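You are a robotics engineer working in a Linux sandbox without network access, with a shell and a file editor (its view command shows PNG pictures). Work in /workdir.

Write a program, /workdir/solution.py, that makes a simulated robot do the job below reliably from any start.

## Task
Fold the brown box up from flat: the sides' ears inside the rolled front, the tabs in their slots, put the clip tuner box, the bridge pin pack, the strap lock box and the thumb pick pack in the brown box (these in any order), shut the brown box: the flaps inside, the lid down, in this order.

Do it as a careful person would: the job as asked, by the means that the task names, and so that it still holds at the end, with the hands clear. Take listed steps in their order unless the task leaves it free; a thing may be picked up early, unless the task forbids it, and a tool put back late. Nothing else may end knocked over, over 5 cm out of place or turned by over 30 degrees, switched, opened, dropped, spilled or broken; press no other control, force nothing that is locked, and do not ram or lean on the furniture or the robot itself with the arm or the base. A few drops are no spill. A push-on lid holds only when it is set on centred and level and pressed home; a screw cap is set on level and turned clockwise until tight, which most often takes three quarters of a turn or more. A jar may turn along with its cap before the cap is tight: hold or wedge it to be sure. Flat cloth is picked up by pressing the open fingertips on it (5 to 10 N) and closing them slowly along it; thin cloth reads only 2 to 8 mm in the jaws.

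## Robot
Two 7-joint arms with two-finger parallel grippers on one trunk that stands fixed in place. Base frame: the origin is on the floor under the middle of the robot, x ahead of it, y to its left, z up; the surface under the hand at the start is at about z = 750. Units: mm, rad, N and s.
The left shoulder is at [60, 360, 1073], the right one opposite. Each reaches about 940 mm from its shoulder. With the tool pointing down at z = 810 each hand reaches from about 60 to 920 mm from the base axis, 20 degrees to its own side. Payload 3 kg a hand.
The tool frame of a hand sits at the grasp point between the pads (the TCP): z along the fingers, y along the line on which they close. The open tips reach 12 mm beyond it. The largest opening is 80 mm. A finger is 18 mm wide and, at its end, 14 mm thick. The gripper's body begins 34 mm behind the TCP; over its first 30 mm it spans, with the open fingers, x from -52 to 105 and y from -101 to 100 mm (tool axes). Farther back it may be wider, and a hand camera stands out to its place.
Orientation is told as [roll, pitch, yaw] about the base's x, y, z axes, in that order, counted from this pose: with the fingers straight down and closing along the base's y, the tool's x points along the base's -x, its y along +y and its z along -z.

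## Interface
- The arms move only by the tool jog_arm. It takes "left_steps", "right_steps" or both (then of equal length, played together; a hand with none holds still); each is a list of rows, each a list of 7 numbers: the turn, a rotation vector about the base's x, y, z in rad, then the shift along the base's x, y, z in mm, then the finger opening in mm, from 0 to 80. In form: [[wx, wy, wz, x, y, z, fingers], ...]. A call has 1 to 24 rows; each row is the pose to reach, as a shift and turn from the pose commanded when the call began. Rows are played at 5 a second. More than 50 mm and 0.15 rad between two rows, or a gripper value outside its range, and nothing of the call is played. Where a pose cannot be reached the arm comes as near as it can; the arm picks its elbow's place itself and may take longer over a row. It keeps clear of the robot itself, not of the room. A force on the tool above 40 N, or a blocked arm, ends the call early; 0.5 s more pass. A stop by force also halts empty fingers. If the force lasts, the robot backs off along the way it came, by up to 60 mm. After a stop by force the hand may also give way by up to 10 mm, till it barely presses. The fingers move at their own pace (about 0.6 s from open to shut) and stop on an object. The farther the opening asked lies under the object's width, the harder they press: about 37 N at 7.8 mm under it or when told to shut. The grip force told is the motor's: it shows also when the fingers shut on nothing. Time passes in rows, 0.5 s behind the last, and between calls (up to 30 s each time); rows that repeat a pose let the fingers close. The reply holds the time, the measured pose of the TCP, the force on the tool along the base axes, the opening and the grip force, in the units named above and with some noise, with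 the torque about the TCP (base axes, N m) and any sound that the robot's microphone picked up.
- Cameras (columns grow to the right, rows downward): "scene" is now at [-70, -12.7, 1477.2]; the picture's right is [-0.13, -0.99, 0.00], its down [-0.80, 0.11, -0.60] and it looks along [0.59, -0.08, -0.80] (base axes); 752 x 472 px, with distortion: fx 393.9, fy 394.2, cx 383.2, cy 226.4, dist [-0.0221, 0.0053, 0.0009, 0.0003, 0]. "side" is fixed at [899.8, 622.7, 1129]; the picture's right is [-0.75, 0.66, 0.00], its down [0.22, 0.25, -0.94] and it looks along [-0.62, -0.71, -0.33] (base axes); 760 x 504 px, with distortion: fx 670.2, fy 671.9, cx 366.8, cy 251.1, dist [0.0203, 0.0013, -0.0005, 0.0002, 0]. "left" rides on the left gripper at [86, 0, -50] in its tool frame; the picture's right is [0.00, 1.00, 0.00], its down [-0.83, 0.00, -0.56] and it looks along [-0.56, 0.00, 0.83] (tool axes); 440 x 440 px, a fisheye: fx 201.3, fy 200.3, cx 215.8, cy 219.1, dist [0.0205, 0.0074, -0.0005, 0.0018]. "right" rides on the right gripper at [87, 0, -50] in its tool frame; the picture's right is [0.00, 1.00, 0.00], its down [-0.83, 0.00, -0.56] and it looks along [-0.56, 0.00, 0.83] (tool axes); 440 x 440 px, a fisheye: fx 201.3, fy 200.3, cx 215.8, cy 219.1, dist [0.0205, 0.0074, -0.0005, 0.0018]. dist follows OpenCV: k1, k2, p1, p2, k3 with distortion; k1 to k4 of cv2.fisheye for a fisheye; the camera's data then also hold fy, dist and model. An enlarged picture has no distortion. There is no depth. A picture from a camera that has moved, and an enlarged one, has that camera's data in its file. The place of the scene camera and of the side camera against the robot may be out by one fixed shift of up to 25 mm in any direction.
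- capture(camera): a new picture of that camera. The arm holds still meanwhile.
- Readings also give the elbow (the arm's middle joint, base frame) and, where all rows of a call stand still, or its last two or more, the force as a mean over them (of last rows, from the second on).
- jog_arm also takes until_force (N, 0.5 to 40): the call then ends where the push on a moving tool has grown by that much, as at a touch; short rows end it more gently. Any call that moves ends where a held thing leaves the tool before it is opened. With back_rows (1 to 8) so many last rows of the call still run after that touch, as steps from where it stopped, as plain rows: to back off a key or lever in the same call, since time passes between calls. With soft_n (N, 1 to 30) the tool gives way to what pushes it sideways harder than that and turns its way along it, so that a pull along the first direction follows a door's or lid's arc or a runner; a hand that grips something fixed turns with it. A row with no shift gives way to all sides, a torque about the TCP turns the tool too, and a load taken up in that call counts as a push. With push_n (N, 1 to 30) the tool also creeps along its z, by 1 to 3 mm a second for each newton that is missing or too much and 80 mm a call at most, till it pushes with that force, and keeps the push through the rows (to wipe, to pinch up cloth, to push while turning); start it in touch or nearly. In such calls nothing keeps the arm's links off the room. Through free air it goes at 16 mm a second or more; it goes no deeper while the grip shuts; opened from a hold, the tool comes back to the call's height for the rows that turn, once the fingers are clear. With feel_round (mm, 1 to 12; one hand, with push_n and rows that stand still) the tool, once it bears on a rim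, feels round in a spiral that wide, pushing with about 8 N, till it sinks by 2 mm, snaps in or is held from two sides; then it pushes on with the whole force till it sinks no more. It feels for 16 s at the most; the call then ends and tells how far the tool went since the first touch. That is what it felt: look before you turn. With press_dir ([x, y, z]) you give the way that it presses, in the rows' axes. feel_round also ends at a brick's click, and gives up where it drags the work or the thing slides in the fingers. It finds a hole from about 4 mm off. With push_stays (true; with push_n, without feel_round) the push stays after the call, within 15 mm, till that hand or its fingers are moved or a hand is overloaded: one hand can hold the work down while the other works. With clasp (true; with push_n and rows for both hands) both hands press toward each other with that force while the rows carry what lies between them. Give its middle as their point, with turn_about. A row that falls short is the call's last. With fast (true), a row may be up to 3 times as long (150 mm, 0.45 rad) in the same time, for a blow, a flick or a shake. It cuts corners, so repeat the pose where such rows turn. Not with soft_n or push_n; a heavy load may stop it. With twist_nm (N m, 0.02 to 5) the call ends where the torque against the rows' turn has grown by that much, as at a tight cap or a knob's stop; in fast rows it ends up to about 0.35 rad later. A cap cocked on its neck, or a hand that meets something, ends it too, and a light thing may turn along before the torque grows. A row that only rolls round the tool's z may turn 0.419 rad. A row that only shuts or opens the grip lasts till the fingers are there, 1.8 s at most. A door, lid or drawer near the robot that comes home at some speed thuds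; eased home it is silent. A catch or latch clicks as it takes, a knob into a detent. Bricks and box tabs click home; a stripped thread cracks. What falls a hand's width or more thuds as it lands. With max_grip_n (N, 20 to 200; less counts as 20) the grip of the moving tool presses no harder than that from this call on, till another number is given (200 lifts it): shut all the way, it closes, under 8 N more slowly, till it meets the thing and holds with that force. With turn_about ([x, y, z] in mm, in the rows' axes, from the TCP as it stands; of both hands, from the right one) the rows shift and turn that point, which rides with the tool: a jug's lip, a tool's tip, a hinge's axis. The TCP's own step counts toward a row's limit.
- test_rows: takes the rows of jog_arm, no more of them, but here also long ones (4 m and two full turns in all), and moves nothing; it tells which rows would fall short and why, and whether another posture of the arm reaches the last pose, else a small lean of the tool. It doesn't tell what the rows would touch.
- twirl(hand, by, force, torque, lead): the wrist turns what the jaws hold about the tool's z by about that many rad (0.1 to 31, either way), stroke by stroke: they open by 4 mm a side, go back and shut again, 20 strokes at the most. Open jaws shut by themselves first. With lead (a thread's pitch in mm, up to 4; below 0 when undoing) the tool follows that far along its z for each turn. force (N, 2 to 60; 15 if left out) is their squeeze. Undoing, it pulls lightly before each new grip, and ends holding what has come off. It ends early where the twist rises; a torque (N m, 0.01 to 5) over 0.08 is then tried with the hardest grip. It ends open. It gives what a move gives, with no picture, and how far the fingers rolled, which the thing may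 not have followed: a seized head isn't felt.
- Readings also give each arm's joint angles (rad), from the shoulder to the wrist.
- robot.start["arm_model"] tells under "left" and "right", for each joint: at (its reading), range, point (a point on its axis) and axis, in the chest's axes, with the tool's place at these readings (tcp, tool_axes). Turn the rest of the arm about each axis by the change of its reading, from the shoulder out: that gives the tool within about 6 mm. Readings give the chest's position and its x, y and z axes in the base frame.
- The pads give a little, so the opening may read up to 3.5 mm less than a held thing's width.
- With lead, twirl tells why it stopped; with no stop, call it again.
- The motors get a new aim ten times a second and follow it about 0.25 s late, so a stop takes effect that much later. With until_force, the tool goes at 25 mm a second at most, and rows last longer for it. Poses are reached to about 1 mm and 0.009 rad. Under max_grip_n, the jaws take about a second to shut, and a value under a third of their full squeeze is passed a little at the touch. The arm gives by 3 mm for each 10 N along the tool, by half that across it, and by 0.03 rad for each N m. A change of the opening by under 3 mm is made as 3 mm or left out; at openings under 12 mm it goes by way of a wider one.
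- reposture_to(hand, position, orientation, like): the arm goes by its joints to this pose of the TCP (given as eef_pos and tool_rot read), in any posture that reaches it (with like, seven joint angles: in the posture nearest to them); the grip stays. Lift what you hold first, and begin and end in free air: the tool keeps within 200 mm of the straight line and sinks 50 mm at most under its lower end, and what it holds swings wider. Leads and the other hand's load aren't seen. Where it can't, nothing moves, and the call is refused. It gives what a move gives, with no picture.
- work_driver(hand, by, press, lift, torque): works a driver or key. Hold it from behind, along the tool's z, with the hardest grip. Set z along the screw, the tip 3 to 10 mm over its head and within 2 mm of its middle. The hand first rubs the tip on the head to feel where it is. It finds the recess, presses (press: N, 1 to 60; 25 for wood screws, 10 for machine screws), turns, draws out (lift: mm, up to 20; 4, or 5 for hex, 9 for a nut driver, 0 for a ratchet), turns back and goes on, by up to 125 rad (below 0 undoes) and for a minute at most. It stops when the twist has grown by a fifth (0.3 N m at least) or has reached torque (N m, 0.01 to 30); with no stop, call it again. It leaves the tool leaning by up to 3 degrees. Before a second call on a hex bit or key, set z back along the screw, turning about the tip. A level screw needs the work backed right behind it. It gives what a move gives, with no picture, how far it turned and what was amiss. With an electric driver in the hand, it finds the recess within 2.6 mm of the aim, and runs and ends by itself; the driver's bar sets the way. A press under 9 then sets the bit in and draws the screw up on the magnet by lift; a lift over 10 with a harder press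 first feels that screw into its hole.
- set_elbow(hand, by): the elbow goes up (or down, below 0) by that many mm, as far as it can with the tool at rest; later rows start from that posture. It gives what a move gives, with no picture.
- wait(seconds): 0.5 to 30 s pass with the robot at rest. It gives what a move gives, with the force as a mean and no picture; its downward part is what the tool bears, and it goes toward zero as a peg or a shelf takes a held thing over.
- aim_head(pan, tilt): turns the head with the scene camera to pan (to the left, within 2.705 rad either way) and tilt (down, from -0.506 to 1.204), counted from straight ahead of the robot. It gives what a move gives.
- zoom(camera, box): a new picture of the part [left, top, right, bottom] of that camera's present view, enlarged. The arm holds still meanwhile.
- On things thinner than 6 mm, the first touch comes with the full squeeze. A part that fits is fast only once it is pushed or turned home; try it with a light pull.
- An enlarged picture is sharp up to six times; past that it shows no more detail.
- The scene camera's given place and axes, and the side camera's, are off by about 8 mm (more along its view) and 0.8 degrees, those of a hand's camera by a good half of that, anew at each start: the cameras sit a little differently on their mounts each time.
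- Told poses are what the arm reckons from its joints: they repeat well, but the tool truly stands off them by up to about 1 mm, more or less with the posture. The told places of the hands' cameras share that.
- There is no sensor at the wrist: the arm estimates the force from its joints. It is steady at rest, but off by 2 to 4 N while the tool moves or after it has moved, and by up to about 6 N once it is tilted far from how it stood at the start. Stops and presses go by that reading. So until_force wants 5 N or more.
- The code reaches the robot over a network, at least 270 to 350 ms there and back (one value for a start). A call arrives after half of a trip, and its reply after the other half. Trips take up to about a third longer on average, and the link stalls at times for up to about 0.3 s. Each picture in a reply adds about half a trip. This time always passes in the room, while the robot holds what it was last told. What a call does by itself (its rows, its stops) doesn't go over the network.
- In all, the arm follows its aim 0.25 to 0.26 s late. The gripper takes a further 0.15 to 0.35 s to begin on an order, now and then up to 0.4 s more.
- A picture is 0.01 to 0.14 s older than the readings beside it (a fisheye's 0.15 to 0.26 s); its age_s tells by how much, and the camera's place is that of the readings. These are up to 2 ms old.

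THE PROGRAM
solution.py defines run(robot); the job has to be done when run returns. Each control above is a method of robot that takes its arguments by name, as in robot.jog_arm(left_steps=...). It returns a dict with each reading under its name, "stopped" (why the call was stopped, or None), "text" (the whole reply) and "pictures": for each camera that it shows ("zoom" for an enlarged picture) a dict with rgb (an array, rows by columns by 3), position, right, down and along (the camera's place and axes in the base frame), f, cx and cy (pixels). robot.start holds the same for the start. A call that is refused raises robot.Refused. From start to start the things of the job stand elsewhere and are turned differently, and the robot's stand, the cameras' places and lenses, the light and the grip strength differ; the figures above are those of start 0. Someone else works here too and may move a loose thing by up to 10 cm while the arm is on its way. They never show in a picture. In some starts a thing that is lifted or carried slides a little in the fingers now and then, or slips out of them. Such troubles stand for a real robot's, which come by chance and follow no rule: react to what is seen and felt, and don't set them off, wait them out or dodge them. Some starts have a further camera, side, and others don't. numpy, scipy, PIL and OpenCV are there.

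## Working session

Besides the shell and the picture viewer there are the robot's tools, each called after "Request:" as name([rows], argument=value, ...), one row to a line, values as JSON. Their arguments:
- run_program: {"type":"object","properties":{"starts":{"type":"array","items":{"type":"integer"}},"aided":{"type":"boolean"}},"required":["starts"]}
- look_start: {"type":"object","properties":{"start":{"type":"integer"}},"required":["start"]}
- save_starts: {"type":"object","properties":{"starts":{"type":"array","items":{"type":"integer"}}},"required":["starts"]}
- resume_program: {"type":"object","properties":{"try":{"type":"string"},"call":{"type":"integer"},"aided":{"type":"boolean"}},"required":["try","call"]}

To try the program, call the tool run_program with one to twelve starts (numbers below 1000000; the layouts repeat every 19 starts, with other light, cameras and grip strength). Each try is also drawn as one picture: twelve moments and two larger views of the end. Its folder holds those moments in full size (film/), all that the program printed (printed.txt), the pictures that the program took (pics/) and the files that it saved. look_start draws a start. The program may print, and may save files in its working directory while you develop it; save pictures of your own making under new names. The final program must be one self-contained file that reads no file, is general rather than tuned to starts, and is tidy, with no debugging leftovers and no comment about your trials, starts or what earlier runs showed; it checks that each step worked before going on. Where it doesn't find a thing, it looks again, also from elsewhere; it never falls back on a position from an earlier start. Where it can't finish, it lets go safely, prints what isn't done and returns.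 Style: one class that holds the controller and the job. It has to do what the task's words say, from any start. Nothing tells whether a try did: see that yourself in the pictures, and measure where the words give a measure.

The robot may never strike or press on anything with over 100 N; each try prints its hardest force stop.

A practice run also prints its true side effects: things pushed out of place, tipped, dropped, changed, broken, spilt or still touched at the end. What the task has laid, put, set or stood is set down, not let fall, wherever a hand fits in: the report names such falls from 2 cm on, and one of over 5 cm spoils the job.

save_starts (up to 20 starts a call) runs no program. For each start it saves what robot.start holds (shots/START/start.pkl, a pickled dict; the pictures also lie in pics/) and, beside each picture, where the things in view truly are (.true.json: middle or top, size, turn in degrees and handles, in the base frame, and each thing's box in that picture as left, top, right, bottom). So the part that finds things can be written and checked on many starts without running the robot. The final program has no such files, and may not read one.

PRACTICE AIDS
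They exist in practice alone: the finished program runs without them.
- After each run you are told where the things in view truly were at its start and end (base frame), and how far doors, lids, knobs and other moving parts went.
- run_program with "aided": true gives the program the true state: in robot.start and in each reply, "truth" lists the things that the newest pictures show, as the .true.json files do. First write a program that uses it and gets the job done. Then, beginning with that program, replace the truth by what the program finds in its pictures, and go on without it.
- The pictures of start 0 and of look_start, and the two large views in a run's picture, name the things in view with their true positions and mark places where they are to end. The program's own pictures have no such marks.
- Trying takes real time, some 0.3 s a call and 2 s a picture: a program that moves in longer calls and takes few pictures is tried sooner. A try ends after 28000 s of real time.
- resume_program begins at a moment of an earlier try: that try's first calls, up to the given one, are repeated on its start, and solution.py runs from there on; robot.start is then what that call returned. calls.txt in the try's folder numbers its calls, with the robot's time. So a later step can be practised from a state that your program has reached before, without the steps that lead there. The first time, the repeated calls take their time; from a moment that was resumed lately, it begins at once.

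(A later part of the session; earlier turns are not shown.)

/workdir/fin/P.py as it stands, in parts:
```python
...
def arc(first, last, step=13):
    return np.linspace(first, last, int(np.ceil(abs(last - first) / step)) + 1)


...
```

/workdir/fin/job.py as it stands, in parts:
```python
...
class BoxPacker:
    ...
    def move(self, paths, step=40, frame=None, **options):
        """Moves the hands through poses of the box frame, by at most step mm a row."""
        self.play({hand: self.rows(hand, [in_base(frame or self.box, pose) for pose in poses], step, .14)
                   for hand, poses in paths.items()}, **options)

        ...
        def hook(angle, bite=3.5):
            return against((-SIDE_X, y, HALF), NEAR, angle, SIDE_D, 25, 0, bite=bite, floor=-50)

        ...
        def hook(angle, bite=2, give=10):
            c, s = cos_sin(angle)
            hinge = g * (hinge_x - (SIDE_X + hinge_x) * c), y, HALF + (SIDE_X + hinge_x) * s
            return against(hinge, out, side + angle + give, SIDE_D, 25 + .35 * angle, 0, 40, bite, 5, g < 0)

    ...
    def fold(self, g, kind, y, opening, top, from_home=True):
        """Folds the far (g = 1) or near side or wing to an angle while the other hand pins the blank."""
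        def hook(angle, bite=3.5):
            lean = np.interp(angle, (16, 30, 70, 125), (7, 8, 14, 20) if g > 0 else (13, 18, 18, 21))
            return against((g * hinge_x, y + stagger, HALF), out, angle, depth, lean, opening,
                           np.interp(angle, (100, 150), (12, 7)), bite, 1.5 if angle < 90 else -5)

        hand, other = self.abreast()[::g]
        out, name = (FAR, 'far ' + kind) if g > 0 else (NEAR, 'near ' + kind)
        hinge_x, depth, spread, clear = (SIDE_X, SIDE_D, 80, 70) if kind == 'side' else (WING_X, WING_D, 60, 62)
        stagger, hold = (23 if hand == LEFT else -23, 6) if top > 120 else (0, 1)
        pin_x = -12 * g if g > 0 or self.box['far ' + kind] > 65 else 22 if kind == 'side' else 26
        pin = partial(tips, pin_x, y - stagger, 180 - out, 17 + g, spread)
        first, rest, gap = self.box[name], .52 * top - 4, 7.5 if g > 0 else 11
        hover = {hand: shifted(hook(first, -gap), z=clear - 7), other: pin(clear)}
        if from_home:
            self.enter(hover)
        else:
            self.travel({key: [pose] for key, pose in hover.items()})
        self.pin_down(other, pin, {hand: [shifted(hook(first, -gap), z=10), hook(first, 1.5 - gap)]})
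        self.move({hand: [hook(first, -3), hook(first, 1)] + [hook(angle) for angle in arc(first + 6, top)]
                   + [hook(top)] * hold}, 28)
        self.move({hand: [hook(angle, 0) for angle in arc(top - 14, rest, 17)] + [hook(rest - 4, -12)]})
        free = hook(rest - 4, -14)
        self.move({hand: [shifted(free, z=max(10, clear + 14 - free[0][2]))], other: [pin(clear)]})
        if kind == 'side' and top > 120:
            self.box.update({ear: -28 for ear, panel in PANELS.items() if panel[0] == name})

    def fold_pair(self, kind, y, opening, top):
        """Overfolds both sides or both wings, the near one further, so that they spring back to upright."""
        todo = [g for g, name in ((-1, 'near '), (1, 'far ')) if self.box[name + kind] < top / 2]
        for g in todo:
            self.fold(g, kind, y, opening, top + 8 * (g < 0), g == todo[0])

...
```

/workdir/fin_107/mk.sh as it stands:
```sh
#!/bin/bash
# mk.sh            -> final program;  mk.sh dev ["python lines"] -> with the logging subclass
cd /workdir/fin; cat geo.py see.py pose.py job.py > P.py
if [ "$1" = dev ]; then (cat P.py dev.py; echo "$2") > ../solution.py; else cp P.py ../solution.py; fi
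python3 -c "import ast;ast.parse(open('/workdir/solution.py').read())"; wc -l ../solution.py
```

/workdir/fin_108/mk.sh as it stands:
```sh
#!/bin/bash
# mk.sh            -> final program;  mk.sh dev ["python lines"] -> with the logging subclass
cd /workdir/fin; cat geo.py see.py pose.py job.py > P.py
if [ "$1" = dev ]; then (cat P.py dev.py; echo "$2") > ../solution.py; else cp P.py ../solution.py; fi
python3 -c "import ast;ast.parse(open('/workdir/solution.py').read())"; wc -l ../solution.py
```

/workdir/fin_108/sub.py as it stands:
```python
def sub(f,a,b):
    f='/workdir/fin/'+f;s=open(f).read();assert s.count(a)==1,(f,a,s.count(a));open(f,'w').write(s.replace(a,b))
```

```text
truly, at the end (base frame, mm): brown box middle [437.0, -74.0, 751.0], turned -1.0 degrees; clip tuner box middle [414.0, -104.0, 762.0], turned 180.0 degrees; brown box inside top [437.0, -73.0, 753.0], turned -1.0 degrees; bridge pin pack middle [476.0, -100.0, 761.0], turned -89.0 degrees; strap lock box middle [463.0, -31.0, 762.0], turned 178.0 degrees; thumb pick pack middle [410.0, -37.0, 761.0], turned -90.0 degrees; brown box wall top middle [436.0, -163.0, 802.0], turned to 88.3 degrees (shut 90.0, open 0.0); brown box right front ear middle [476.0, -163.0, 777.0], turned to 89.6 degrees (shut 90.0, open 0.0); brown box front wall middle [436.0, -166.0, 777.0], turned to 89.4 degrees (shut 90.0, open 0.0); brown box inner wall middle [436.0, -159.0, 777.0], turned to 90.9 degrees (shut 90.0, open 0.0); brown box lid flap middle [436.0, -155.0, 775.0], turned to 86.5 degrees (shut 90.0, open 0.0); brown box left front ear middle [396.0, -162.0, 777.0], turned to 89.6 degrees (shut 90.0, open 0.0); cross screwdriver middle [595.0, 270.0, 765.0], turned -97.0 degrees; brown box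 lid middle [437.0, -68.0, 799.0], turned to 93.4 degrees (shut 90.0, open 0.0); brown box right side middle [506.0, -75.0, 777.0], turned to 89.9 degrees (shut 90.0, open 0.0); brown box right lid wing middle [502.0, -71.0, 779.0], turned to 89.7 degrees (shut 90.0, open 0.0)
truly, parts that move: brown box inner wall turns from 90 (shut) to 0 (open) degrees: 0 at the start, 0 to 109.2 on the way, 90.9 at the end; brown box wall top turns from 90 (shut) to 0 (open) degrees: -0 at the start, -0 to 98.1 on the way, 88.3 at the end; brown box front wall turns from 90 (shut) to 0 (open) degrees: -0 at the start, -0.1 to 90.5 on the way, 89.4 at the end; brown box right front ear turns from 90 (shut) to 0 (open) degrees: -0 at the start, -58.8 to 90 on the way, 89.6 at the end; brown box left front ear turns from 90 (shut) to 0 (open) degrees: -0 at the start, -70.4 to 155.5 on the way, 89.6 at the end; brown box right side turns from 90 (shut) to 0 (open) degrees: -0 at the start, -0 to 155 on the way, 89.9 at the end; brown box left side turns from 90 (shut) to 0 (open) degrees: -0 at the start, -0 to 158.6 on the way, 89.6 at the end; brown box right lid wing turns from 90 (shut) to 0 (open) degrees: 0 at the start, 0 to 171.5 on the way, 89.7 at the end

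start 171: the program ran to its end; ended at 762 s after 381 calls; force stops 0; side effects: none; picture: runs/109_start171/film.png
truly, at the start (base frame, mm): brown box middle [470.0, -182.0, 751.0], turned 3.0 degrees; clip tuner box middle [413.0, -466.0, 759.0], turned -106.0 degrees; brown box inside top [470.0, -181.0, 753.0], turned 3.0 degrees; bridge pin pack middle [383.0, 216.0, 758.0], turned -86.0 degrees; strap lock box middle [568.0, -462.0, 759.0], turned 48.0 degrees; thumb pick pack middle [511.0, 246.0, 758.0], turned -52.0 degrees; cross screwdriver middle [645.0, 120.0, 765.0], turned -97.0 degrees; largest hex key middle [727.0, 130.0, 765.0], turned to -0.0 degrees (shut 0.0, open 180.0); second hex key middle [733.0, 136.0, 765.0], turned to -0.0 degrees (shut 0.0, open 180.0); third hex key middle [737.0, 141.0, 765.0], turned to -0.0 degrees (shut 0.0, open 180.0); smallest hex key middle [741.0, 147.0, 765.0], turned to -0.0 degrees (shut 0.0, open 180.0); folding hex key set middle [735.0, 130.0, 761.0], turned -78.0 degrees; brown box right lid wing middle [540.0, 54.0, 751.0], turned to 0.0 degrees (shut 90.0, open 0.0); felt polishing block middle [730.0, -30.0, 763.0], turned -18.0 degrees; rusty stripped screw middle [698.0, 252.0, 753.0], turned -49.0 degrees; rusty stripped screw middle [659.0, 269.0, 753.0], turned 39.0 degrees
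truly, at the end (base frame, mm): brown box middle [462.0, -124.0, 751.0], turned 0.0 degrees; clip tuner box middle [440.0, -155.0, 762.0], turned 180.0 degrees; brown box inside top [462.0, -123.0, 753.0], turned 0.0 degrees; bridge pin pack middle [499.0, -151.0, 761.0], turned -92.0 degrees; strap lock box middle [487.0, -82.0, 762.0], turned -1.0 degrees; thumb pick pack middle [430.0, -88.0, 761.0], turned -91.0 degrees; brown box wall top middle [462.0, -213.0, 802.0], turned to 88.8 degrees (shut 90.0, open 0.0); brown box right front ear middle [502.0, -213.0, 777.0], turned to 89.6 degrees (shut 90.0, open 0.0); brown box front wall middle [462.0, -216.0, 777.0], turned to 89.4 degrees (shut 90.0, open 0.0); brown box inner wall middle [462.0, -209.0, 777.0], turned to 90.4 degrees (shut 90.0, open 0.0); brown box lid flap middle [462.0, -205.0, 776.0], turned to 86.7 degrees (shut 90.0, open 0.0); brown box left front ear middle [422.0, -213.0, 777.0], turned to 89.6 degrees (shut 90.0, open 0.0); brown box lid middle [462.0, -118.0, 799.0], turned to 93.2 degrees (shut 90.0, open 0.0); rusty stripped screw middle [659.0, 269.0, 753.0], turned 39.0 degrees; brown box right side middle [531.0, -125.0, 777.0], turned to 89.7 degrees (shut 90.0, open 0.0); brown box right lid wing middle [527.0, -121.0, 779.0], turned to 90.0 degrees (shut 90.0, open 0.0)
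truly, parts that move: largest hex key turns from 0 (shut) to 180 (open) degrees: -0 at the start, -0 to -0 on the way, -0 at the end; second hex key turns from 0 (shut) to 180 (open) degrees: -0 at the start, -0 to -0 on the way, -0 at the end; third hex key turns from 0 (shut) to 180 (open) degrees: -0 at the start, -0 to -0 on the way, -0 at the end; smallest hex key turns from 0 (shut) to 180 (open) degrees: -0 at the start, -0 to -0 on the way, -0 at the end; brown box right lid wing turns from 90 (shut) to 0 (open) degrees: 0 at the start, -0.1 to 168.6 on the way, 90 at the end; brown box front wall turns from 90 (shut) to 0 (open) degrees: -0 at the start, -0.1 to 90.5 on the way, 89.4 at the end; brown box wall top turns from 90 (shut) to 0 (open) degrees: -0 at the start, -0 to 98.1 on the way, 88.8 at the end; brown box right front ear turns from 90 (shut) to 0 (open) degrees: -0 at the start, -57.1 to 90 on the way, 89.6 at the end

start 172: the program ran to its end; ended at 679 s after 354 calls; force stops 2, the hardest at 40 N; side effects: none; picture: runs/109_start172/film.png
truly, at the start (base frame, mm): brown box middle [479.0, -80.0, 751.0], turned -3.0 degrees; clip tuner box middle [502.0, -350.0, 759.0], turned -58.0 degrees; brown box inside top [479.0, -78.0, 753.0], turned -3.0 degrees; bridge pin pack middle [468.0, 353.0, 758.0], turned -96.0 degrees; strap lock box middle [630.0, -351.0, 759.0], turned -79.0 degrees; thumb pick pack middle [622.0, 331.0, 758.0], turned -98.0 degrees; brown box right front ear middle [567.0, -202.0, 751.0], turned to -0.0 degrees (shut 90.0, open 0.0); brown box inner wall middle [470.0, -253.0, 751.0], turned to 0.0 degrees (shut 90.0, open 0.0); brown box wall top middle [472.0, -225.0,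 751.0], turned to -0.0 degrees (shut 90.0, open 0.0); brown box front wall middle [473.0, -197.0, 751.0], turned to -0.0 degrees (shut 90.0, open 0.0); brown box right side middle [573.0, -85.0, 751.0], turned to -0.0 degrees (shut 90.0, open 0.0); brown box lid flap middle [496.0, 255.0, 751.0], turned to 0.0 degrees (shut 90.0, open 0.0); brown box left front ear middle [379.0, -193.0, 751.0], turned to -0.0 degrees (shut 90.0, open 0.0); brown box right lid wing middle [575.0, 147.0, 751.0], turned to 0.0 degrees (shut 90.0, open 0.0); brown box lid middle [490.0, 148.0, 751.0], turned to 0.0 degrees (shut 90.0, open 0.0); cross screwdriver middle [695.0, 220.0, 765.0], turned -97.0 degrees
truly, at the end (base frame, mm): brown box middle [465.0, -87.0, 751.0], turned 0.0 degrees; clip tuner box middle [441.0, -118.0, 762.0], turned 179.0 degrees; brown box inside top [465.0, -85.0, 753.0], turned 0.0 degrees; bridge pin pack middle [504.0, -114.0, 761.0], turned -91.0 degrees; strap lock box middle [491.0, -44.0, 762.0], turned -180.0 degrees; thumb pick pack middle [434.0, -50.0, 761.0], turned -91.0 degrees; brown box wall top middle [464.0, -175.0, 802.0], turned to 87.9 degrees (shut 90.0, open 0.0); brown box right front ear middle [504.0, -176.0, 777.0], turned to 89.6 degrees (shut 90.0, open 0.0); brown box front wall middle [464.0, -179.0, 777.0], turned to 89.4 degrees (shut 90.0, open 0.0); brown box inner wall middle [464.0, -172.0, 777.0], turned to 91.3 degrees (shut 90.0, open 0.0); brown box lid flap middle [464.0, -168.0, 776.0], turned to 86.9 degrees (shut 90.0, open 0.0); brown box left front ear middle [425.0, -175.0, 777.0], turned to 89.6 degrees (shut 90.0, open 0.0); brown box lid middle [465.0, -81.0, 799.0], turned to 93.0 degrees (shut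 90.0, open 0.0); brown box right side middle [534.0, -87.0, 777.0], turned to 89.5 degrees (shut 90.0, open 0.0); brown box right lid wing middle [530.0, -84.0, 779.0], turned to 89.9 degrees (shut 90.0, open 0.0); brown box left lid wing middle [402.0, -83.0, 779.0], turned to 94.3 degrees (shut 90.0, open 0.0)
truly, parts that move: brown box right front ear turns from 90 (shut) to 0 (open) degrees: -0 at the start, -57.2 to 90 on the way, 89.6 at the end; brown box inner wall turns from 90 (shut) to 0 (open) degrees: 0 at the start, 0 to 109.2 on the way, 91.3 at the end; brown box wall top turns from 90 (shut) to 0 (open) degrees: -0 at the start, -0 to 97.9 on the way, 87.9 at the end; brown box front wall turns from 90 (shut) to 0 (open) degrees: -0 at the start, -0.1 to 90.5 on the way, 89.4 at the end; brown box right side turns from 90 (shut) to 0 (open) degrees: -0 at the start, -0 to 154.8 on the way, 89.5 at the end; brown box lid flap turns from 90 (shut) to 0 (open) degrees: 0 at the start, 0 to 118.3 on the way, 86.9 at the end; brown box left front ear turns from 90 (shut) to 0 (open) degrees: -0 at the start, -71.6 to 157 on the way, 89.6 at the end; brown box right lid wing turns from 90 (shut) to 0 (open) degrees: 0 at the start, -0.1 to 169.3 on the way, 89.9 at the end
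Trouble while trying to fold the near side and far side: stopped in row 15 (right hand): the force on the tool passed its limit at 40 N (the readings are from after the stop); the commanded pose is now the measured one
Trouble while trying to fold the near side and far side: stopped in row 13 (right hand): the force on the tool passed its limit at 40 N (the readings are from after the stop); the commanded pose is now the measured one

start 173: the program ran to its end; ended at 846 s after 416 calls; force stops 0; side effects: none; picture: runs/109_start173/film.png
truly, at the start (base frame, mm): brown box middle [486.0, -74.0, 751.0], turned -16.0 degrees; clip tuner box middle [390.0, -339.0, 759.0], turned -106.0 degrees; brown box inside top [486.0, -72.0, 753.0], turned -16.0 degrees; bridge pin pack middle [518.0, 342.0, 758.0], turned -59.0 degrees; strap lock box middle [580.0, -267.0, 759.0], turned -88.0 degrees; thumb pick pack middle [374.0, 268.0, 758.0], turned -127.0 degrees; cross screwdriver middle [645.0, 270.0, 765.0], turned -97.0 degrees; brown box lid flap middle [580.0, 248.0, 751.0], turned to 0.0 degrees (shut 90.0, open 0.0); brown box inner wall middle [437.0, -240.0, 751.0], turned to -0.0 degrees (shut 90.0, open 0.0); brown box lid middle [550.0, 146.0, 751.0], turned to -0.0 degrees (shut 90.0, open 0.0); brown box wall top middle [445.0, -213.0, 751.0], turned to -0.0 degrees (shut 90.0, open 0.0); brown box right lid wing middle [632.0, 125.0, 751.0], turned to 0.0 degrees (shut 90.0, open 0.0); largest hex key middle [726.0, 281.0, 765.0], turned to -0.0 degrees (shut 0.0, open 180.0); brown box right front ear middle [543.0, -213.0, 751.0], turned to -0.0 degrees (shut 90.0, open 0.0); brown box front wall middle [453.0,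 -186.0, 751.0], turned to -0.0 degrees (shut 90.0, open 0.0); second hex key middle [732.0, 286.0, 765.0], turned to -0.0 degrees (shut 0.0, open 180.0)
truly, at the end (base frame, mm): brown box middle [463.0, -116.0, 751.0], turned -1.0 degrees; clip tuner box middle [443.0, -147.0, 762.0], turned 180.0 degrees; brown box inside top [463.0, -114.0, 753.0], turned -1.0 degrees; bridge pin pack middle [500.0, -143.0, 761.0], turned -93.0 degrees; strap lock box middle [487.0, -75.0, 762.0], turned 178.0 degrees; thumb pick pack middle [433.0, -76.0, 761.0], turned -91.0 degrees; brown box wall top middle [461.0, -204.0, 802.0], turned to 87.7 degrees (shut 90.0, open 0.0); brown box right front ear middle [501.0, -205.0, 777.0], turned to 89.6 degrees (shut 90.0, open 0.0); brown box front wall middle [461.0, -208.0, 777.0], turned to 89.4 degrees (shut 90.0, open 0.0); brown box inner wall middle [462.0, -200.0, 777.0], turned to 91.5 degrees (shut 90.0, open 0.0); brown box lid flap middle [462.0, -196.0, 775.0], turned to 86.4 degrees (shut 90.0, open 0.0); brown box left front ear middle [422.0, -204.0, 777.0], turned to 89.6 degrees (shut 90.0, open 0.0); cross screwdriver middle [645.0, 270.0, 765.0], turned -97.0 degrees; brown box lid middle [463.0, -110.0, 798.0], turned to 93.5 degrees (shut 90.0, open 0.0); brown box right side middle [532.0, -117.0, 777.0], turned to 89.9 degrees (shut 90.0, open 0.0); brown box right lid wing middle [527.0, -113.0, 779.0], turned to 89.8 degrees (shut 90.0, open 0.0)
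truly, parts that move: brown box lid flap turns from 90 (shut) to 0 (open) degrees: 0 at the start, -0.1 to 119.3 on the way, 86.4 at the end; brown box inner wall turns from 90 (shut) to 0 (open) degrees: -0 at the start, -0 to 105.2 on the way, 91.5 at the end; brown box lid turns from 90 (shut) to 0 (open) degrees: -0 at the start, -2.1 to 93.5 on the way, 93.5 at the end; brown box wall top turns from 90 (shut) to 0 (open) degrees: -0 at the start, -0 to 98.2 on the way, 87.7 at the end; brown box right lid wing turns from 90 (shut) to 0 (open) degrees: 0 at the start, -0.1 to 169.2 on the way, 89.8 at the end; largest hex key turns from 0 (shut) to 180 (open) degrees: -0 at the start, -0 to -0 on the way, -0 at the end; brown box right front ear turns from 90 (shut) to 0 (open) degrees: -0 at the start, -58.2 to 90 on the way, 89.6 at the end; brown box front wall turns from 90 (shut) to 0 (open) degrees: -0 at the start, -0.1 to 90.5 on the way, 89.4 at the end
Trouble while trying to clear the way: the clip tuner box is not between the fingers

start 174: the program ran to its end; ended at 743 s after 374 calls; force stops 1, the hardest at 40 N; side effects: none; picture: runs/109_start174/film.png
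truly, at the start (base frame, mm): brown box middle [463.0, -100.0, 751.0], turned 7.0 degrees; clip tuner box middle [407.0, -337.0, 759.0], turned 97.0 degrees; brown box inside top [463.0, -98.0, 753.0], turned 7.0 degrees; bridge pin pack middle [366.0, 343.0, 758.0], turned -100.0 degrees; strap lock box middle [547.0, -382.0, 759.0], turned -87.0 degrees; thumb pick pack middle [468.0, 337.0, 758.0], turned -64.0 degrees; brown box inner wall middle [483.0, -272.0, 751.0], turned to 0.0 degrees (shut 90.0, open 0.0); brown box wall top middle [480.0, -244.0, 751.0], turned to -0.0 degrees (shut 90.0, open 0.0); brown box front wall middle [476.0, -216.0, 751.0], turned to -0.0 degrees (shut 90.0, open 0.0); brown box right front ear middle [570.0, -206.0, 751.0], turned to -0.0 degrees (shut 90.0, open 0.0); brown box left front ear middle [383.0, -228.0, 751.0], turned to -0.0 degrees (shut 90.0, open 0.0); brown box right lid wing middle [520.0, 140.0, 751.0], turned to 0.0 degrees (shut 90.0, open 0.0); brown box right back ear middle [543.0, 26.0, 751.0], turned to 0.0 degrees (shut 90.0, open 0.0); brown box lid middle [437.0, 127.0, 751.0], turned to 0.0 degrees (shut 90.0, open 0.0); brown box back wall middle [450.0, 16.0, 751.0], turned to -0.0 degrees (shut 90.0, open 0.0); brown box right side middle [557.0, -89.0, 751.0], turned to -0.0 degrees (shut 90.0, open 0.0)
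truly, at the end (base frame, mm): brown box middle [465.0, -107.0, 751.0], turned 0.0 degrees; clip tuner box middle [442.0, -139.0, 762.0], turned 1.0 degrees; brown box inside top [465.0, -105.0, 753.0], turned 0.0 degrees; bridge pin pack middle [501.0, -133.0, 761.0], turned -87.0 degrees; strap lock box middle [491.0, -66.0, 762.0], turned -180.0 degrees; thumb pick pack middle [431.0, -71.0, 761.0], turned -88.0 degrees; brown box wall top middle [465.0, -196.0, 802.0], turned to 87.8 degrees (shut 90.0, open 0.0); brown box right front ear middle [505.0, -195.0, 777.0], turned to 89.6 degrees (shut 90.0, open 0.0); brown box front wall middle [465.0, -199.0, 777.0], turned to 89.4 degrees (shut 90.0, open 0.0); brown box inner wall middle [465.0, -192.0, 777.0], turned to 91.3 degrees (shut 90.0, open 0.0); brown box lid flap middle [465.0, -187.0, 774.0], turned to 85.2 degrees (shut 90.0, open 0.0); brown box left front ear middle [425.0, -196.0, 777.0], turned to 89.6 degrees (shut 90.0, open 0.0); cross screwdriver middle [645.0, 220.0, 765.0], turned -97.0 degrees; brown box lid middle [465.0, -100.0, 798.0], turned to 94.6 degrees (shut 90.0, open 0.0); brown box right side middle [534.0, -107.0, 777.0], turned to 89.8 degrees (shut 90.0, open 0.0); brown box right lid wing middle [529.0, -102.0, 778.0], turned to 89.9 degrees (shut 90.0, open 0.0)
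truly, parts that move: brown box inner wall turns from 90 (shut) to 0 (open) degrees: 0 at the start, 0 to 109.1 on the way, 91.3 at the end; brown box wall top turns from 90 (shut) to 0 (open) degrees: -0 at the start, -0 to 98.1 on the way, 87.8 at the end; brown box front wall turns from 90 (shut) to 0 (open) degrees: -0 at the start, -0.1 to 90.5 on the way, 89.4 at the end; brown box right front ear turns from 90 (shut) to 0 (open) degrees: -0 at the start, -58.2 to 90 on the way, 89.6 at the end; brown box left front ear turns from 90 (shut) to 0 (open) degrees: -0 at the start, -70.9 to 156.3 on the way, 89.6 at the end; brown box right lid wing turns from 90 (shut) to 0 (open) degrees: 0 at the start, -0.1 to 169.6 on the way, 89.9 at the end; brown box right back ear turns from 90 (shut) to 0 (open) degrees: 0 at the start, -56.5 to 91.5 on the way, 89.5 at the end; brown box lid turns from 90 (shut) to 0 (open) degrees: 0 at the start, -2.6 to 94.6 on the way, 94.6 at the end
Trouble while trying to fold the near side and far side: stopped in row 15 (right hand): the force on the tool passed its limit at 40 N (the readings are from after the stop); the commanded pose is now the measured one

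start 175: the program ran to its end; ended at 783 s after 407 calls; force stops 1, the hardest at 41 N; side effects: none; picture: runs/109_start175/film.png
truly, at the start (base frame, mm): brown box middle [405.0, -122.0, 751.0], turned -8.0 degrees; clip tuner box middle [350.0, -391.0, 759.0], turned -67.0 degrees; brown box inside top [405.0, -120.0, 753.0], turned -8.0 degrees; bridge pin pack middle [314.0, 287.0, 758.0], turned -81.0 degrees; strap lock box middle [472.0, -397.0, 759.0], turned -11.0 degrees; thumb pick pack middle [420.0, 306.0, 758.0], turned -63.0 degrees; brown box right lid wing middle [519.0, 96.0, 751.0], turned to 0.0 degrees (shut 90.0, open 0.0); cross screwdriver middle [595.0, 170.0, 765.0], turned -97.0 degrees; brown box inner wall middle [382.0, -294.0, 751.0], turned to 0.0 degrees (shut 90.0, open 0.0); brown box lid middle [435.0, 104.0, 751.0], turned to 0.0 degrees (shut 90.0, open 0.0); brown box lid flap middle [449.0, 210.0, 751.0], turned to 0.0 degrees (shut 90.0, open 0.0); brown box right front ear middle [482.0, -251.0, 751.0], turned to -0.0 degrees (shut 90.0, open 0.0); brown box wall top middle [386.0, -266.0, 751.0], turned to -0.0 degrees (shut 90.0, open 0.0); brown box front wall middle [389.0, -238.0, 751.0], turned to -0.0 degrees (shut 90.0, open 0.0); brown box left lid wing middle [352.0, 119.0, 751.0], turned to 0.0 degrees (shut 90.0, open 0.0); largest hex key middle [676.0, 181.0, 765.0], turned to -0.0 degrees (shut 0.0, open 180.0)
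truly, at the end (base frame, mm): brown box middle [440.0, -90.0, 751.0], turned 0.0 degrees; clip tuner box middle [421.0, -119.0, 762.0], turned -179.0 degrees; brown box inside top [440.0, -88.0, 753.0], turned 0.0 degrees; bridge pin pack middle [479.0, -116.0, 761.0], turned -90.0 degrees; strap lock box middle [466.0, -47.0, 762.0], turned 0.0 degrees; thumb pick pack middle [407.0, -53.0, 761.0], turned -90.0 degrees; brown box wall top middle [441.0, -179.0, 802.0], turned to 88.4 degrees (shut 90.0, open 0.0); brown box right front ear middle [481.0, -178.0, 777.0], turned to 89.6 degrees (shut 90.0, open 0.0); brown box front wall middle [441.0, -182.0, 777.0], turned to 89.4 degrees (shut 90.0, open 0.0); brown box inner wall middle [441.0, -175.0, 777.0], turned to 90.8 degrees (shut 90.0, open 0.0); brown box lid flap middle [441.0, -170.0, 776.0], turned to 85.9 degrees (shut 90.0, open 0.0); brown box left front ear middle [401.0, -179.0, 777.0], turned to 89.6 degrees (shut 90.0, open 0.0); rusty stripped screw middle [609.0, 319.0, 753.0], turned 39.0 degrees; brown box lid middle [440.0, -83.0, 799.0], turned to 93.9 degrees (shut 90.0, open 0.0); cross screwdriver middle [595.0, 170.0, 765.0], turned -97.0 degrees; brown box right side middle [509.0, -90.0, 777.0], turned to 89.7 degrees (shut 90.0, open 0.0)
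truly, parts that move: brown box right lid wing turns from 90 (shut) to 0 (open) degrees: 0 at the start, -0.1 to 170.2 on the way, 90.2 at the end; brown box inner wall turns from 90 (shut) to 0 (open) degrees: 0 at the start, 0 to 106 on the way, 90.8 at the end; brown box lid turns from 90 (shut) to 0 (open) degrees: 0 at the start, -3.4 to 93.9 on the way, 93.9 at the end; brown box lid flap turns from 90 (shut) to 0 (open) degrees: 0 at the start, 0 to 112.1 on the way, 85.9 at the end; brown box right front ear turns from 90 (shut) to 0 (open) degrees: -0 at the start, -57.6 to 90 on the way, 89.6 at the end; brown box wall top turns from 90 (shut) to 0 (open) degrees: -0 at the start, -0 to 98 on the way, 88.4 at the end; brown box front wall turns from 90 (shut) to 0 (open) degrees: -0 at the start, -0.1 to 90.5 on the way, 89.4 at the end; brown box left lid wing turns from 90 (shut) to 0 (open) degrees: 0 at the start, -0.1 to 172 on the way, 94.6 at the end
Trouble while trying to fold the near side and far side: stopped in row 15 (right hand): the force on the tool passed its limit at 41 N (the readings are from after the stop); the commanded pose is now the measured one
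Trouble while trying to pack the clip tuner box: the clip tuner box slipped out

start 176: the program ran to its end; ended at 745 s after 373 calls; force stops 0; side effects: none; picture: runs/109_start176/film.png
truly, at the start (base frame, mm): brown box middle [330.0, 4.0, 751.0], turned -17.0 degrees; clip tuner box middle [317.0, -297.0, 759.0], turned -78.0 degrees; brown box inside top [330.0, 6.0, 753.0], turned -17.0 degrees; bridge pin pack middle [290.0, 462.0, 758.0], turned -162.0 degrees; strap lock box middle [409.0, -273.0, 759.0], turned -159.0 degrees; thumb pick pack middle [458.0, 434.0, 758.0], turned -90.0 degrees; smallest hex key middle [641.0, 347.0, 765.0], turned to -0.0 degrees (shut 0.0, open 180.0); cross screwdriver middle [545.0, 320.0, 765.0], turned -97.0 degrees; third hex key middle [638.0, 342.0, 765.0], turned to -0.0 degrees (shut 0.0, open 180.0); second hex key middle [633.0, 336.0, 765.0], turned to -0.0 degrees (shut 0.0, open 180.0); largest hex key middle [627.0, 330.0, 765.0], turned to -0.0 degrees (shut 0.0, open 180.0); folding hex key set middle [635.0, 330.0, 761.0], turned -78.0 degrees; guitar pick middle [569.0, 536.0, 752.0], turned -60.0 degrees; pencil middle [740.0, 425.0, 754.0], turned -40.0 degrees; brown box lid flap middle [425.0, 325.0, 751.0], turned to 0.0 degrees (shut 90.0, open 0.0); pick tray middle [570.0, 570.0, 759.0], turned -90.0 degrees
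truly, at the end (base frame, mm): brown box middle [408.0, -48.0, 751.0], turned 0.0 degrees; clip tuner box middle [385.0, -79.0, 762.0], turned -179.0 degrees; brown box inside top [408.0, -46.0, 753.0], turned 0.0 degrees; bridge pin pack middle [444.0, -73.0, 761.0], turned -89.0 degrees; strap lock box middle [430.0, -5.0, 762.0], turned -179.0 degrees; thumb pick pack middle [374.0, -11.0, 761.0], turned -86.0 degrees; brown box wall top middle [409.0, -136.0, 802.0], turned to 87.7 degrees (shut 90.0, open 0.0); brown box right front ear middle [448.0, -136.0, 777.0], turned to 89.6 degrees (shut 90.0, open 0.0); brown box front wall middle [409.0, -140.0, 777.0], turned to 89.4 degrees (shut 90.0, open 0.0); brown box inner wall middle [409.0, -132.0, 777.0], turned to 91.5 degrees (shut 90.0, open 0.0); brown box lid flap middle [409.0, -128.0, 775.0], turned to 86.1 degrees (shut 90.0, open 0.0); cross screwdriver middle [545.0, 320.0, 765.0], turned -97.0 degrees; brown box left front ear middle [369.0, -136.0, 777.0], turned to 89.6 degrees (shut 90.0, open 0.0); brown box lid middle [408.0, -41.0, 799.0], turned to 93.8 degrees (shut 90.0, open 0.0); brown box right side middle [477.0, -47.0, 777.0], turned to 89.6 degrees (shut 90.0, open 0.0); brown box right lid wing middle [472.0, -43.0, 779.0], turned to 90.0 degrees (shut 90.0, open 0.0)
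truly, parts that move: smallest hex key turns from 0 (shut) to 180 (open) degrees: -0 at the start, -0 to -0 on the way, -0 at the end; third hex key turns from 0 (shut) to 180 (open) degrees: -0 at the start, -0 to -0 on the way, -0 at the end; second hex key turns from 0 (shut) to 180 (open) degrees: -0 at the start, -0 to -0 on the way, -0 at the end; largest hex key turns from 0 (shut) to 180 (open) degrees: -0 at the start, -0 to -0 on the way, -0 at the end; brown box lid flap turns from 90 (shut) to 0 (open) degrees: 0 at the start, 0 to 118.5 on the way, 86.1 at the end; brown box right front ear turns from 90 (shut) to 0 (open) degrees: -0 at the start, -60.4 to 90.2 on the way, 89.6 at the end; brown box lid turns from 90 (shut) to 0 (open) degrees: 0 at the start, -3 to 93.8 on the way, 93.8 at the end; brown box left lid wing turns from 90 (shut) to 0 (open) degrees: 0 at the start, -0.1 to 169.2 on the way, 92.3 at the end
```

```bash
cd /workdir/fin; python3 show.py 109 -p NONE -g 'shot . fold|shot .. fold|near side and|TROUBLE|fold:|roll the|near wing and' | cut -c1-170 | grep -v "ns=[0-9] .*nw\|^  shot.* fold .*nw=1[67]" | sed 's/(the read.*//; s/ err([^)]*)//; s/ moved([^)]*)//; s/stopped in row/row/; s/the force on the tool passed its limit//' | head -120
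```

```text
== 109_start31
  shot 2 fold ba=0 li=0 fl=0 fw=172 fbe=1 nw=94 nbe=1 [5. 0. 2.] 1.0
 305.2 at(168,-72,1.9) fw=95/95 nw=93 q0.88 F21,22  l+1.1/20N r-0.0/20N #140 near wing and
  shot 3 fold fr=0 to=0 ba=1 fs=48 ffe=0 fbe=1 ns=159 nfe=-70 nbe=-70 [ 4. -2.  1.] 1.0
  shot 4 fold fr=0 to=0 ba=1 fs=155 ffe=-59 fbe=-56 ns=85 nfe=-34 nbe=-34 [ 3. -1.  1.] 1.0
 345.4 at(170,-72,2.9) fs=82 ns=85 q0.72 F19,24  l+1.3/18N r-0.3/23N #159 near side and
 461.7 at(175,-56,3.5) fr=90/89 to=90/90 in=90/90 q0.78 F3,16  #210 roll the front in 52,5
== 109_start110
  shot 2 fold ba=0 li=0 fl=0 fs=49 fw=170 fbe=1 ns=43 nw=95 nbe=1 [ 4. -0.  2.] 1.0
 268.6 at(102,-55,2.4) fw=92/93 nw=97/95 q0.93 F23,18  l-0.1/22N r-0.4/17N #122 near wing and
  shot 3 fold fr=0 to=0 in=0 ba=1 fs=49 ffe=-0 fbe=1 ns=159 nfe=-72 nbe=-71 [ 4. -1.  1.] 1.0
  shot 4 fold fr=0 to=0 in=0 ba=1 fs=155 ffe=-60 fbe=-56 ns=85 nfe=-35 nbe=-35 [ 3. -1.  1.] 1.0
 306.3 at(104,-55,2.9) fs=82/83 ns=85 q0.80 F17,21  l-0.3/17N r-0.3/20N #140 near side and
 417.9 at(104,-40,3.6) fr=90/89 to=90/88 in=90/91 q0.83 F3,16  #193 roll the front in 52,5
  TROUBLE the bridge pin pack is not between the fingers
== 109_start133
  shot 2 fold ba=0 li=0 fl=0 fw=171 fbe=1 nw=94 nbe=1 [ 5. -1.  2.] 1.0
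 331.0 at(152,-116,0.8) fw=96/95 nw=93/94 q0.96 F23,18  l+0.5/22N r+0.5/16N #158 near wing and
  shot 3 fold fr=0 to=0 ba=2 fs=49 ffe=0 fbe=1 ns=159 nfe=-71 nbe=-71 [ 6. -2.  1.] 1.0
  shot 4 fold fr=0 to=0 ba=1 fs=155 ffe=-60 fbe=-56 ns=86 nfe=-35 nbe=-35 [ 4. -2.  1.] 1.0
 372.3 at(155,-117,1.7) fs=83/83 ns=86 q0.83 F21,20  l+0.3/20N r+0.3/19N #178 near side and
 516.5 at(155,-100,2.0) fr=90/89 to=90/89 in=90/90 q0.82 F3,10  #240 roll the front in 52,5
== 109_start141
  shot 2 fold ba=1 li=0 fl=0 fs=48 fw=170 fbe=1 ns=42 nw=95 nbe=1 [4. 0. 3.] 1.0
 246.8 at(101,-107,1.3) fw=95/94 nw=94/95 q0.92 F24,22  l-0.2/23N r-0.8/21N #121 near wing and
  ! 263.6 fold:1221 row 13 (left hand):  at 40 N 
  TROUBLE row 13 (left hand):  at 40 N (t
  shot 4 fold fr=0 to=-0 in=0 ba=2 fs=48 ffe=0 fbe=1 ns=159 nfe=-70 nbe=-72 [ 4. -1.  1.] 1.0
  shot 5 fold fr=0 to=-0 ba=1 fs=155 ffe=-59 fbe=-56 ns=87 nfe=-35 nbe=-36 [ 2. -1.  1.] 1.0
 309.8 at(128,-107,6.1) fs=83/83 ns=87 q0.88 F21,21  l-0.3/21N r-0.6/20N #153 near side and
 437.9 at(126,-92,7.0) fr=90/89 to=90/88 in=90/91 q0.86 F3,17  #208 roll the front in 52,5
== 109_start164
  shot 2 fold ba=1 li=0 fl=0 fw=171 fbe=1 nw=94 nbe=1 [ 5. -0.  3.] 1.0
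 309.5 at(162,-75,0.9) fw=95/95 nw=93/94 q0.88 F26,22  l-0.0/25N r-0.3/20N #140 near wing and
  shot 3 fold fr=0 to=-0 ba=2 fs=49 ffe=0 fbe=1 ns=159 nfe=-71 nbe=-71 [ 4. -2.  1.] 0.0
  shot 4 fold fr=-0 to=-0 ba=1 fs=149 ffe=-36 fbe=-36 ns=85 nfe=-35 nbe=-35 [-7. -2.  1.] 1.0
 351.2 at(155,-76,2.2) fs=80/80 ffe=-28/-16 ns=85 q0.69 F19,21  l-0.3/17N r-0.1/20N #159 near side and
 474.5 at(155,-60,2.8) fr=90/89 to=90/89 in=90/90 q0.69 F4,15  #209 roll the front in 52,5
== 109_start168
  TROUBLE row 2 (left hand): the force on the tool changed by as much as was as
  shot 3 fold ba=1 li=0 fl=0 fs=47 fw=169 fbe=1 ns=42 nw=95 nbe=1 [-1.  0.  3.] -2.0
 362.0 at(101,-34,1.1) fw=95/93 nw=94/95 q0.97 F19,18  r+0.1/17N l-0.3/18N #173 near wing and
  ! 381.9 fold:1221 row 14 (left hand):  at 42 N 
  TROUBLE row 14 (left hand):  at 42 N (t
  shot 5 fold fr=1 to=-0 in=0 ba=2 fs=44 ffe=-2 fbe=1 ns=156 nfe=-63 nbe=-56 [2. 1. 1.] -1.0
  shot 6 fold fr=1 to=-0 in=0 ba=2 fs=158 ffe=-68 fbe=-68 ns=88 nfe=-31 nbe=-27 [1. 1. 1.] -1.0
 487.4 at(130,-49,-1.1) fs=83/84 ns=87 q0.90 F22,22  r-0.2/21N l-0.2/18N #234 near side and
 607.5 at(132,-40,-0.7) fr=90/89 to=90/88 in=90/91 q0.83 F4,14  #288 roll the front in 52,5
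== 109_start171
  shot 2 fold ba=-0 li=0 fl=0 fw=169 fbe=1 nw=95 nbe=1 [4. 0. 2.] 1.0
 326.4 at(154,-119,0.3) fw=96/93 nw=93/95 q0.95 F23,20  l+0.1/21N r-0.4/19N #157 near wing and
  shot 3 fold fr=0 to=0 ba=1 fs=47 ffe=0 fbe=1 ns=159 nfe=-71 nbe=-71 [ 4. -1.  1.] 2.0
  shot 4 fold fr=0 to=-0 ba=1 fs=155 ffe=-57 fbe=-56 ns=85 nfe=-35 nbe=-35 [ 3. -1.  1.] 2.0
 366.4 at(158,-120,1.6) fs=83/83 ns=84 q0.82 F19,21  l+0.4/18N r-0.2/20N #177 near side and
 474.9 at(164,-106,1.9) fr=90/89 to=90/90 in=90/89 q0.80 F2,13  #228 roll the front in 52,5
== 109_start172
  shot 2 fold ba=1 li=0 fl=0 fs=47 fw=169 fbe=1 ns=43 nw=95 nbe=1 [ 3. -1.  3.] 1.0
 210.0 at(104,-82,-0.2) fw=93/92 nw=95/95 q0.93 F26,19  l-0.5/25N r+0.2/17N #104 near wing and
  ! 225.8 fold:1221 row 15 (right hand):  at 40 N 
  TROUBLE row 15 (right hand):  at 40 N (
  ! 247.7 fold:1221 row 13 (right hand):  at 40 N 
  TROUBLE row 13 (right hand):  at 40 N (
  shot 5 fold fr=1 to=-0 ba=2 fs=47 ffe=0 fbe=1 ns=159 nfe=-72 nbe=-73 [ 2. -2.  1.] 0.0
  shot 6 fold fr=0 to=-0 ba=2 fs=155 ffe=-57 fbe=-56 ns=90 nfe=-36 nbe=-36 [ 1. -2.  1.] 0.0
 293.2 at(121,-86,3.4) fs=80/82 ns=89 q0.82 F22,22  l-0.4/21N r+0.2/21N #147 near side and
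 412.8 at(123,-67,4.0) fr=90/89 to=90/89 in=90/90 q0.84 F3,14  #206 roll the front in 52,5
== 109_start173
  TROUBLE the clip tuner box is not between the fingers
  shot 3 fold ba=0 li=0 fl=0 fw=169 fbe=1 nw=96 nbe=1 [ 3. -1.  2.] 1.0
 370.0 at(156,-111,0.6) fw=95/94 nw=96/96 q0.87 F24,19  l-0.0/23N r-0.3/18N #178 near wing and
  shot 4 fold fr=0 to=0 ba=1 fs=47 ffe=0 fbe=1 ns=159 nfe=-72 nbe=-72 [ 3. -3.  1.] 1.0
  shot 5 fold fr=0 to=0 ba=1 fs=155 ffe=-58 fbe=-56 ns=85 nfe=-35 nbe=-35 [ 2. -3.  1.] 1.0
 437.2 at(160,-113,1.9) fs=83/82 ns=85 q0.85 F21,24  l-0.3/19N r-0.3/22N #212 near side and
 557.5 at(163,-97,1.3) fr=90/89 to=90/89 in=90/90 q0.78 F4,12  #267 roll the front in 52,5
== 109_start174
  shot 2 fold ba=1 li=0 fl=0 fw=170 fbe=1 ns=43 nw=95 nbe=1 [ 5. -1.  3.] 1.0
 263.8 at(153,-105,0.6) fw=95/93 nw=95/95 q0.90 F22,20  l+0.0/21N r-0.1/18N #129 near wing and
  ! 281.0 fold:1221 row 15 (right hand):  at 40 N 
  TROUBLE row 15 (right hand):  at 40 N (
  shot 4 fold fr=1 to=-0 ba=2 fs=49 ffe=0 fbe=1 ns=159 nfe=-71 nbe=-72 [ 3. -1.  1.] 1.0
  shot 5 fold fr=0 to=-0 ba=1 fs=155 ffe=-58 fbe=-56 ns=88 nfe=-36 nbe=-36 [ 2. -1.  1.] 1.0
 327.0 at(165,-107,3.8) fs=82/82 ns=88 q0.82 F19,19  l+0.0/19N r-0.3/16N #162 near side and
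 437.8 at(168,-90,4.5) fr=90/89 to=90/89 in=90/90 q0.81 F3,15  #214 roll the front in 52,5
== 109_start175
  shot 2 fold ba=1 li=0 fl=0 fw=170 fbe=1 nw=95 nbe=1 [ 4. -1.  3.] 1.0
 304.9 at(166,-83,0.4) fw=96/93 nw=93 q0.92 F21,21  l+0.6/21N r-0.2/20N #149 near wing and
  ! 320.1 fold:1221 row 15 (right hand):  at 41 N 
  TROUBLE row 15 (right hand):  at 41 N (
  shot 4 fold fr=1 to=-0 ba=2 fs=47 ffe=0 fbe=1 ns=159 nfe=-71 nbe=-73 [ 3. -2.  1.] 1.0
  shot 5 fold fr=0 to=-0 ba=1 fs=155 ffe=-58 fbe=-56 ns=88 nfe=-36 nbe=-36 [ 2. -2.  1.] 1.0
 363.7 at(176,-84,2.6) fs=82 ns=88 q0.85 F21,23  l+0.7/20N r-0.0/22N #179 near side and
 465.6 at(183,-70,2.7) fr=90/89 to=90/89 in=90/90 q0.83 F3,19  #228 roll the front in 52,5
  TROUBLE the clip tuner box slipped out
== 109_start176
  shot 2 fold ba=0 li=0 fl=0 fw=172 fbe=1 nw=93 nbe=1 [3. 2. 2.] 1.0
 307.1 at(161,-41,0.7) fw=94/94 nw=92/93 q0.90 F28,16  l+0.1/27N r-0.1/15N #146 near wing and
  shot 3 fold fr=0 to=-0 ba=1 fs=48 ffe=0 fbe=1 ns=159 nfe=-71 nbe=-72 [ 4. -1.  1.] 0.0
  shot 4 fold fr=0 to=-0 ba=2 fs=155 ffe=-60 fbe=-56 ns=85 nfe=-35 nbe=-35 [ 2. -1.  1.] 0.0
 345.3 at(163,-42,1.2) fs=83/83 ns=84 q0.78 F25,24  l+0.1/24N r-0.4/23N #165 near side and
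 452.6 at(165,-27,2.2) fr=90/89 to=90/89 in=90/90 q0.78 F4,12  #215 roll the front in 52,5
```

```bash
cd /workdir && cp -r fin fin_109 && cd fin && cat > e9.py <<'E'
from sub import sub
sub('job.py', "np.interp(angle, (100, 150), (12, 7)), bite, 1.5 if angle < 90 else -5)", "np.interp(angle, (100, 150, 163), (12, 7, 7 if g > 0 else 2)), bite, 1.5 if angle < 90 else -5)")
sub('job.py', "top + 8 * (g < 0)", "top + 5 * (g < 0)")
sub('job.py', """        self.move({hand: [hook(first, -3), hook(first, 1)] + [hook(angle) for angle in arc(first + 6, top)]
                   + [hook(top)] * hold}, 28)
""", """        with suppress(RuntimeError):  # a crease that is folded as far as it goes stops the hand
            self.move({hand: [hook(first, -3), hook(first, 1)] + [hook(angle) for angle in arc(first + 6, top)]
                       + [hook(top)] * hold}, 28)
""")
E
python3 e9.py && ./mk.sh && timeout 550 python3 ksim.py 0 5 8 16 2>&1 | tail -20; ./mk.sh dev
```

```text
1573 ../solution.py
0 work(465,-114) t=661 end=-376 bridg(66,398)>(110,470)L0 thumb(194,428)>(190,480)L0 C336,-162++ r:far side16 r:far wing18
     near back ear 85: arms=8,fold_ear1262
5 work(376,-43) t=662 end=-360 strap(193,-277)>(190,-300)L0 clip (101,-301)>(260,-310)L20 C280,10+- bridg(74,458)>(180,500)L28 r:far side16 r:far wing18 l:near wing18 l:flap62
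8 work(466,-107) t=592 end=-344 C336,-162++ r:far side16 r:far wing18
     near back ear 85: arms=8,fold_ear1262
16 work(490,-41) t=825 end=-350 bridg(122,398)>(40,420)L-8 thumb(223,330)>(110,420)L-16 C336,-70-+ clip (57,-285)>(280,-220)L0 thumb(110,420)>(70,390)L-8
     far side50: arms=8,enter822
     far wing18: r=0.02,2,tilt1196
     roll front in52: sing=-0.05,r,roll_fro1317
1753 ../solution.py
```

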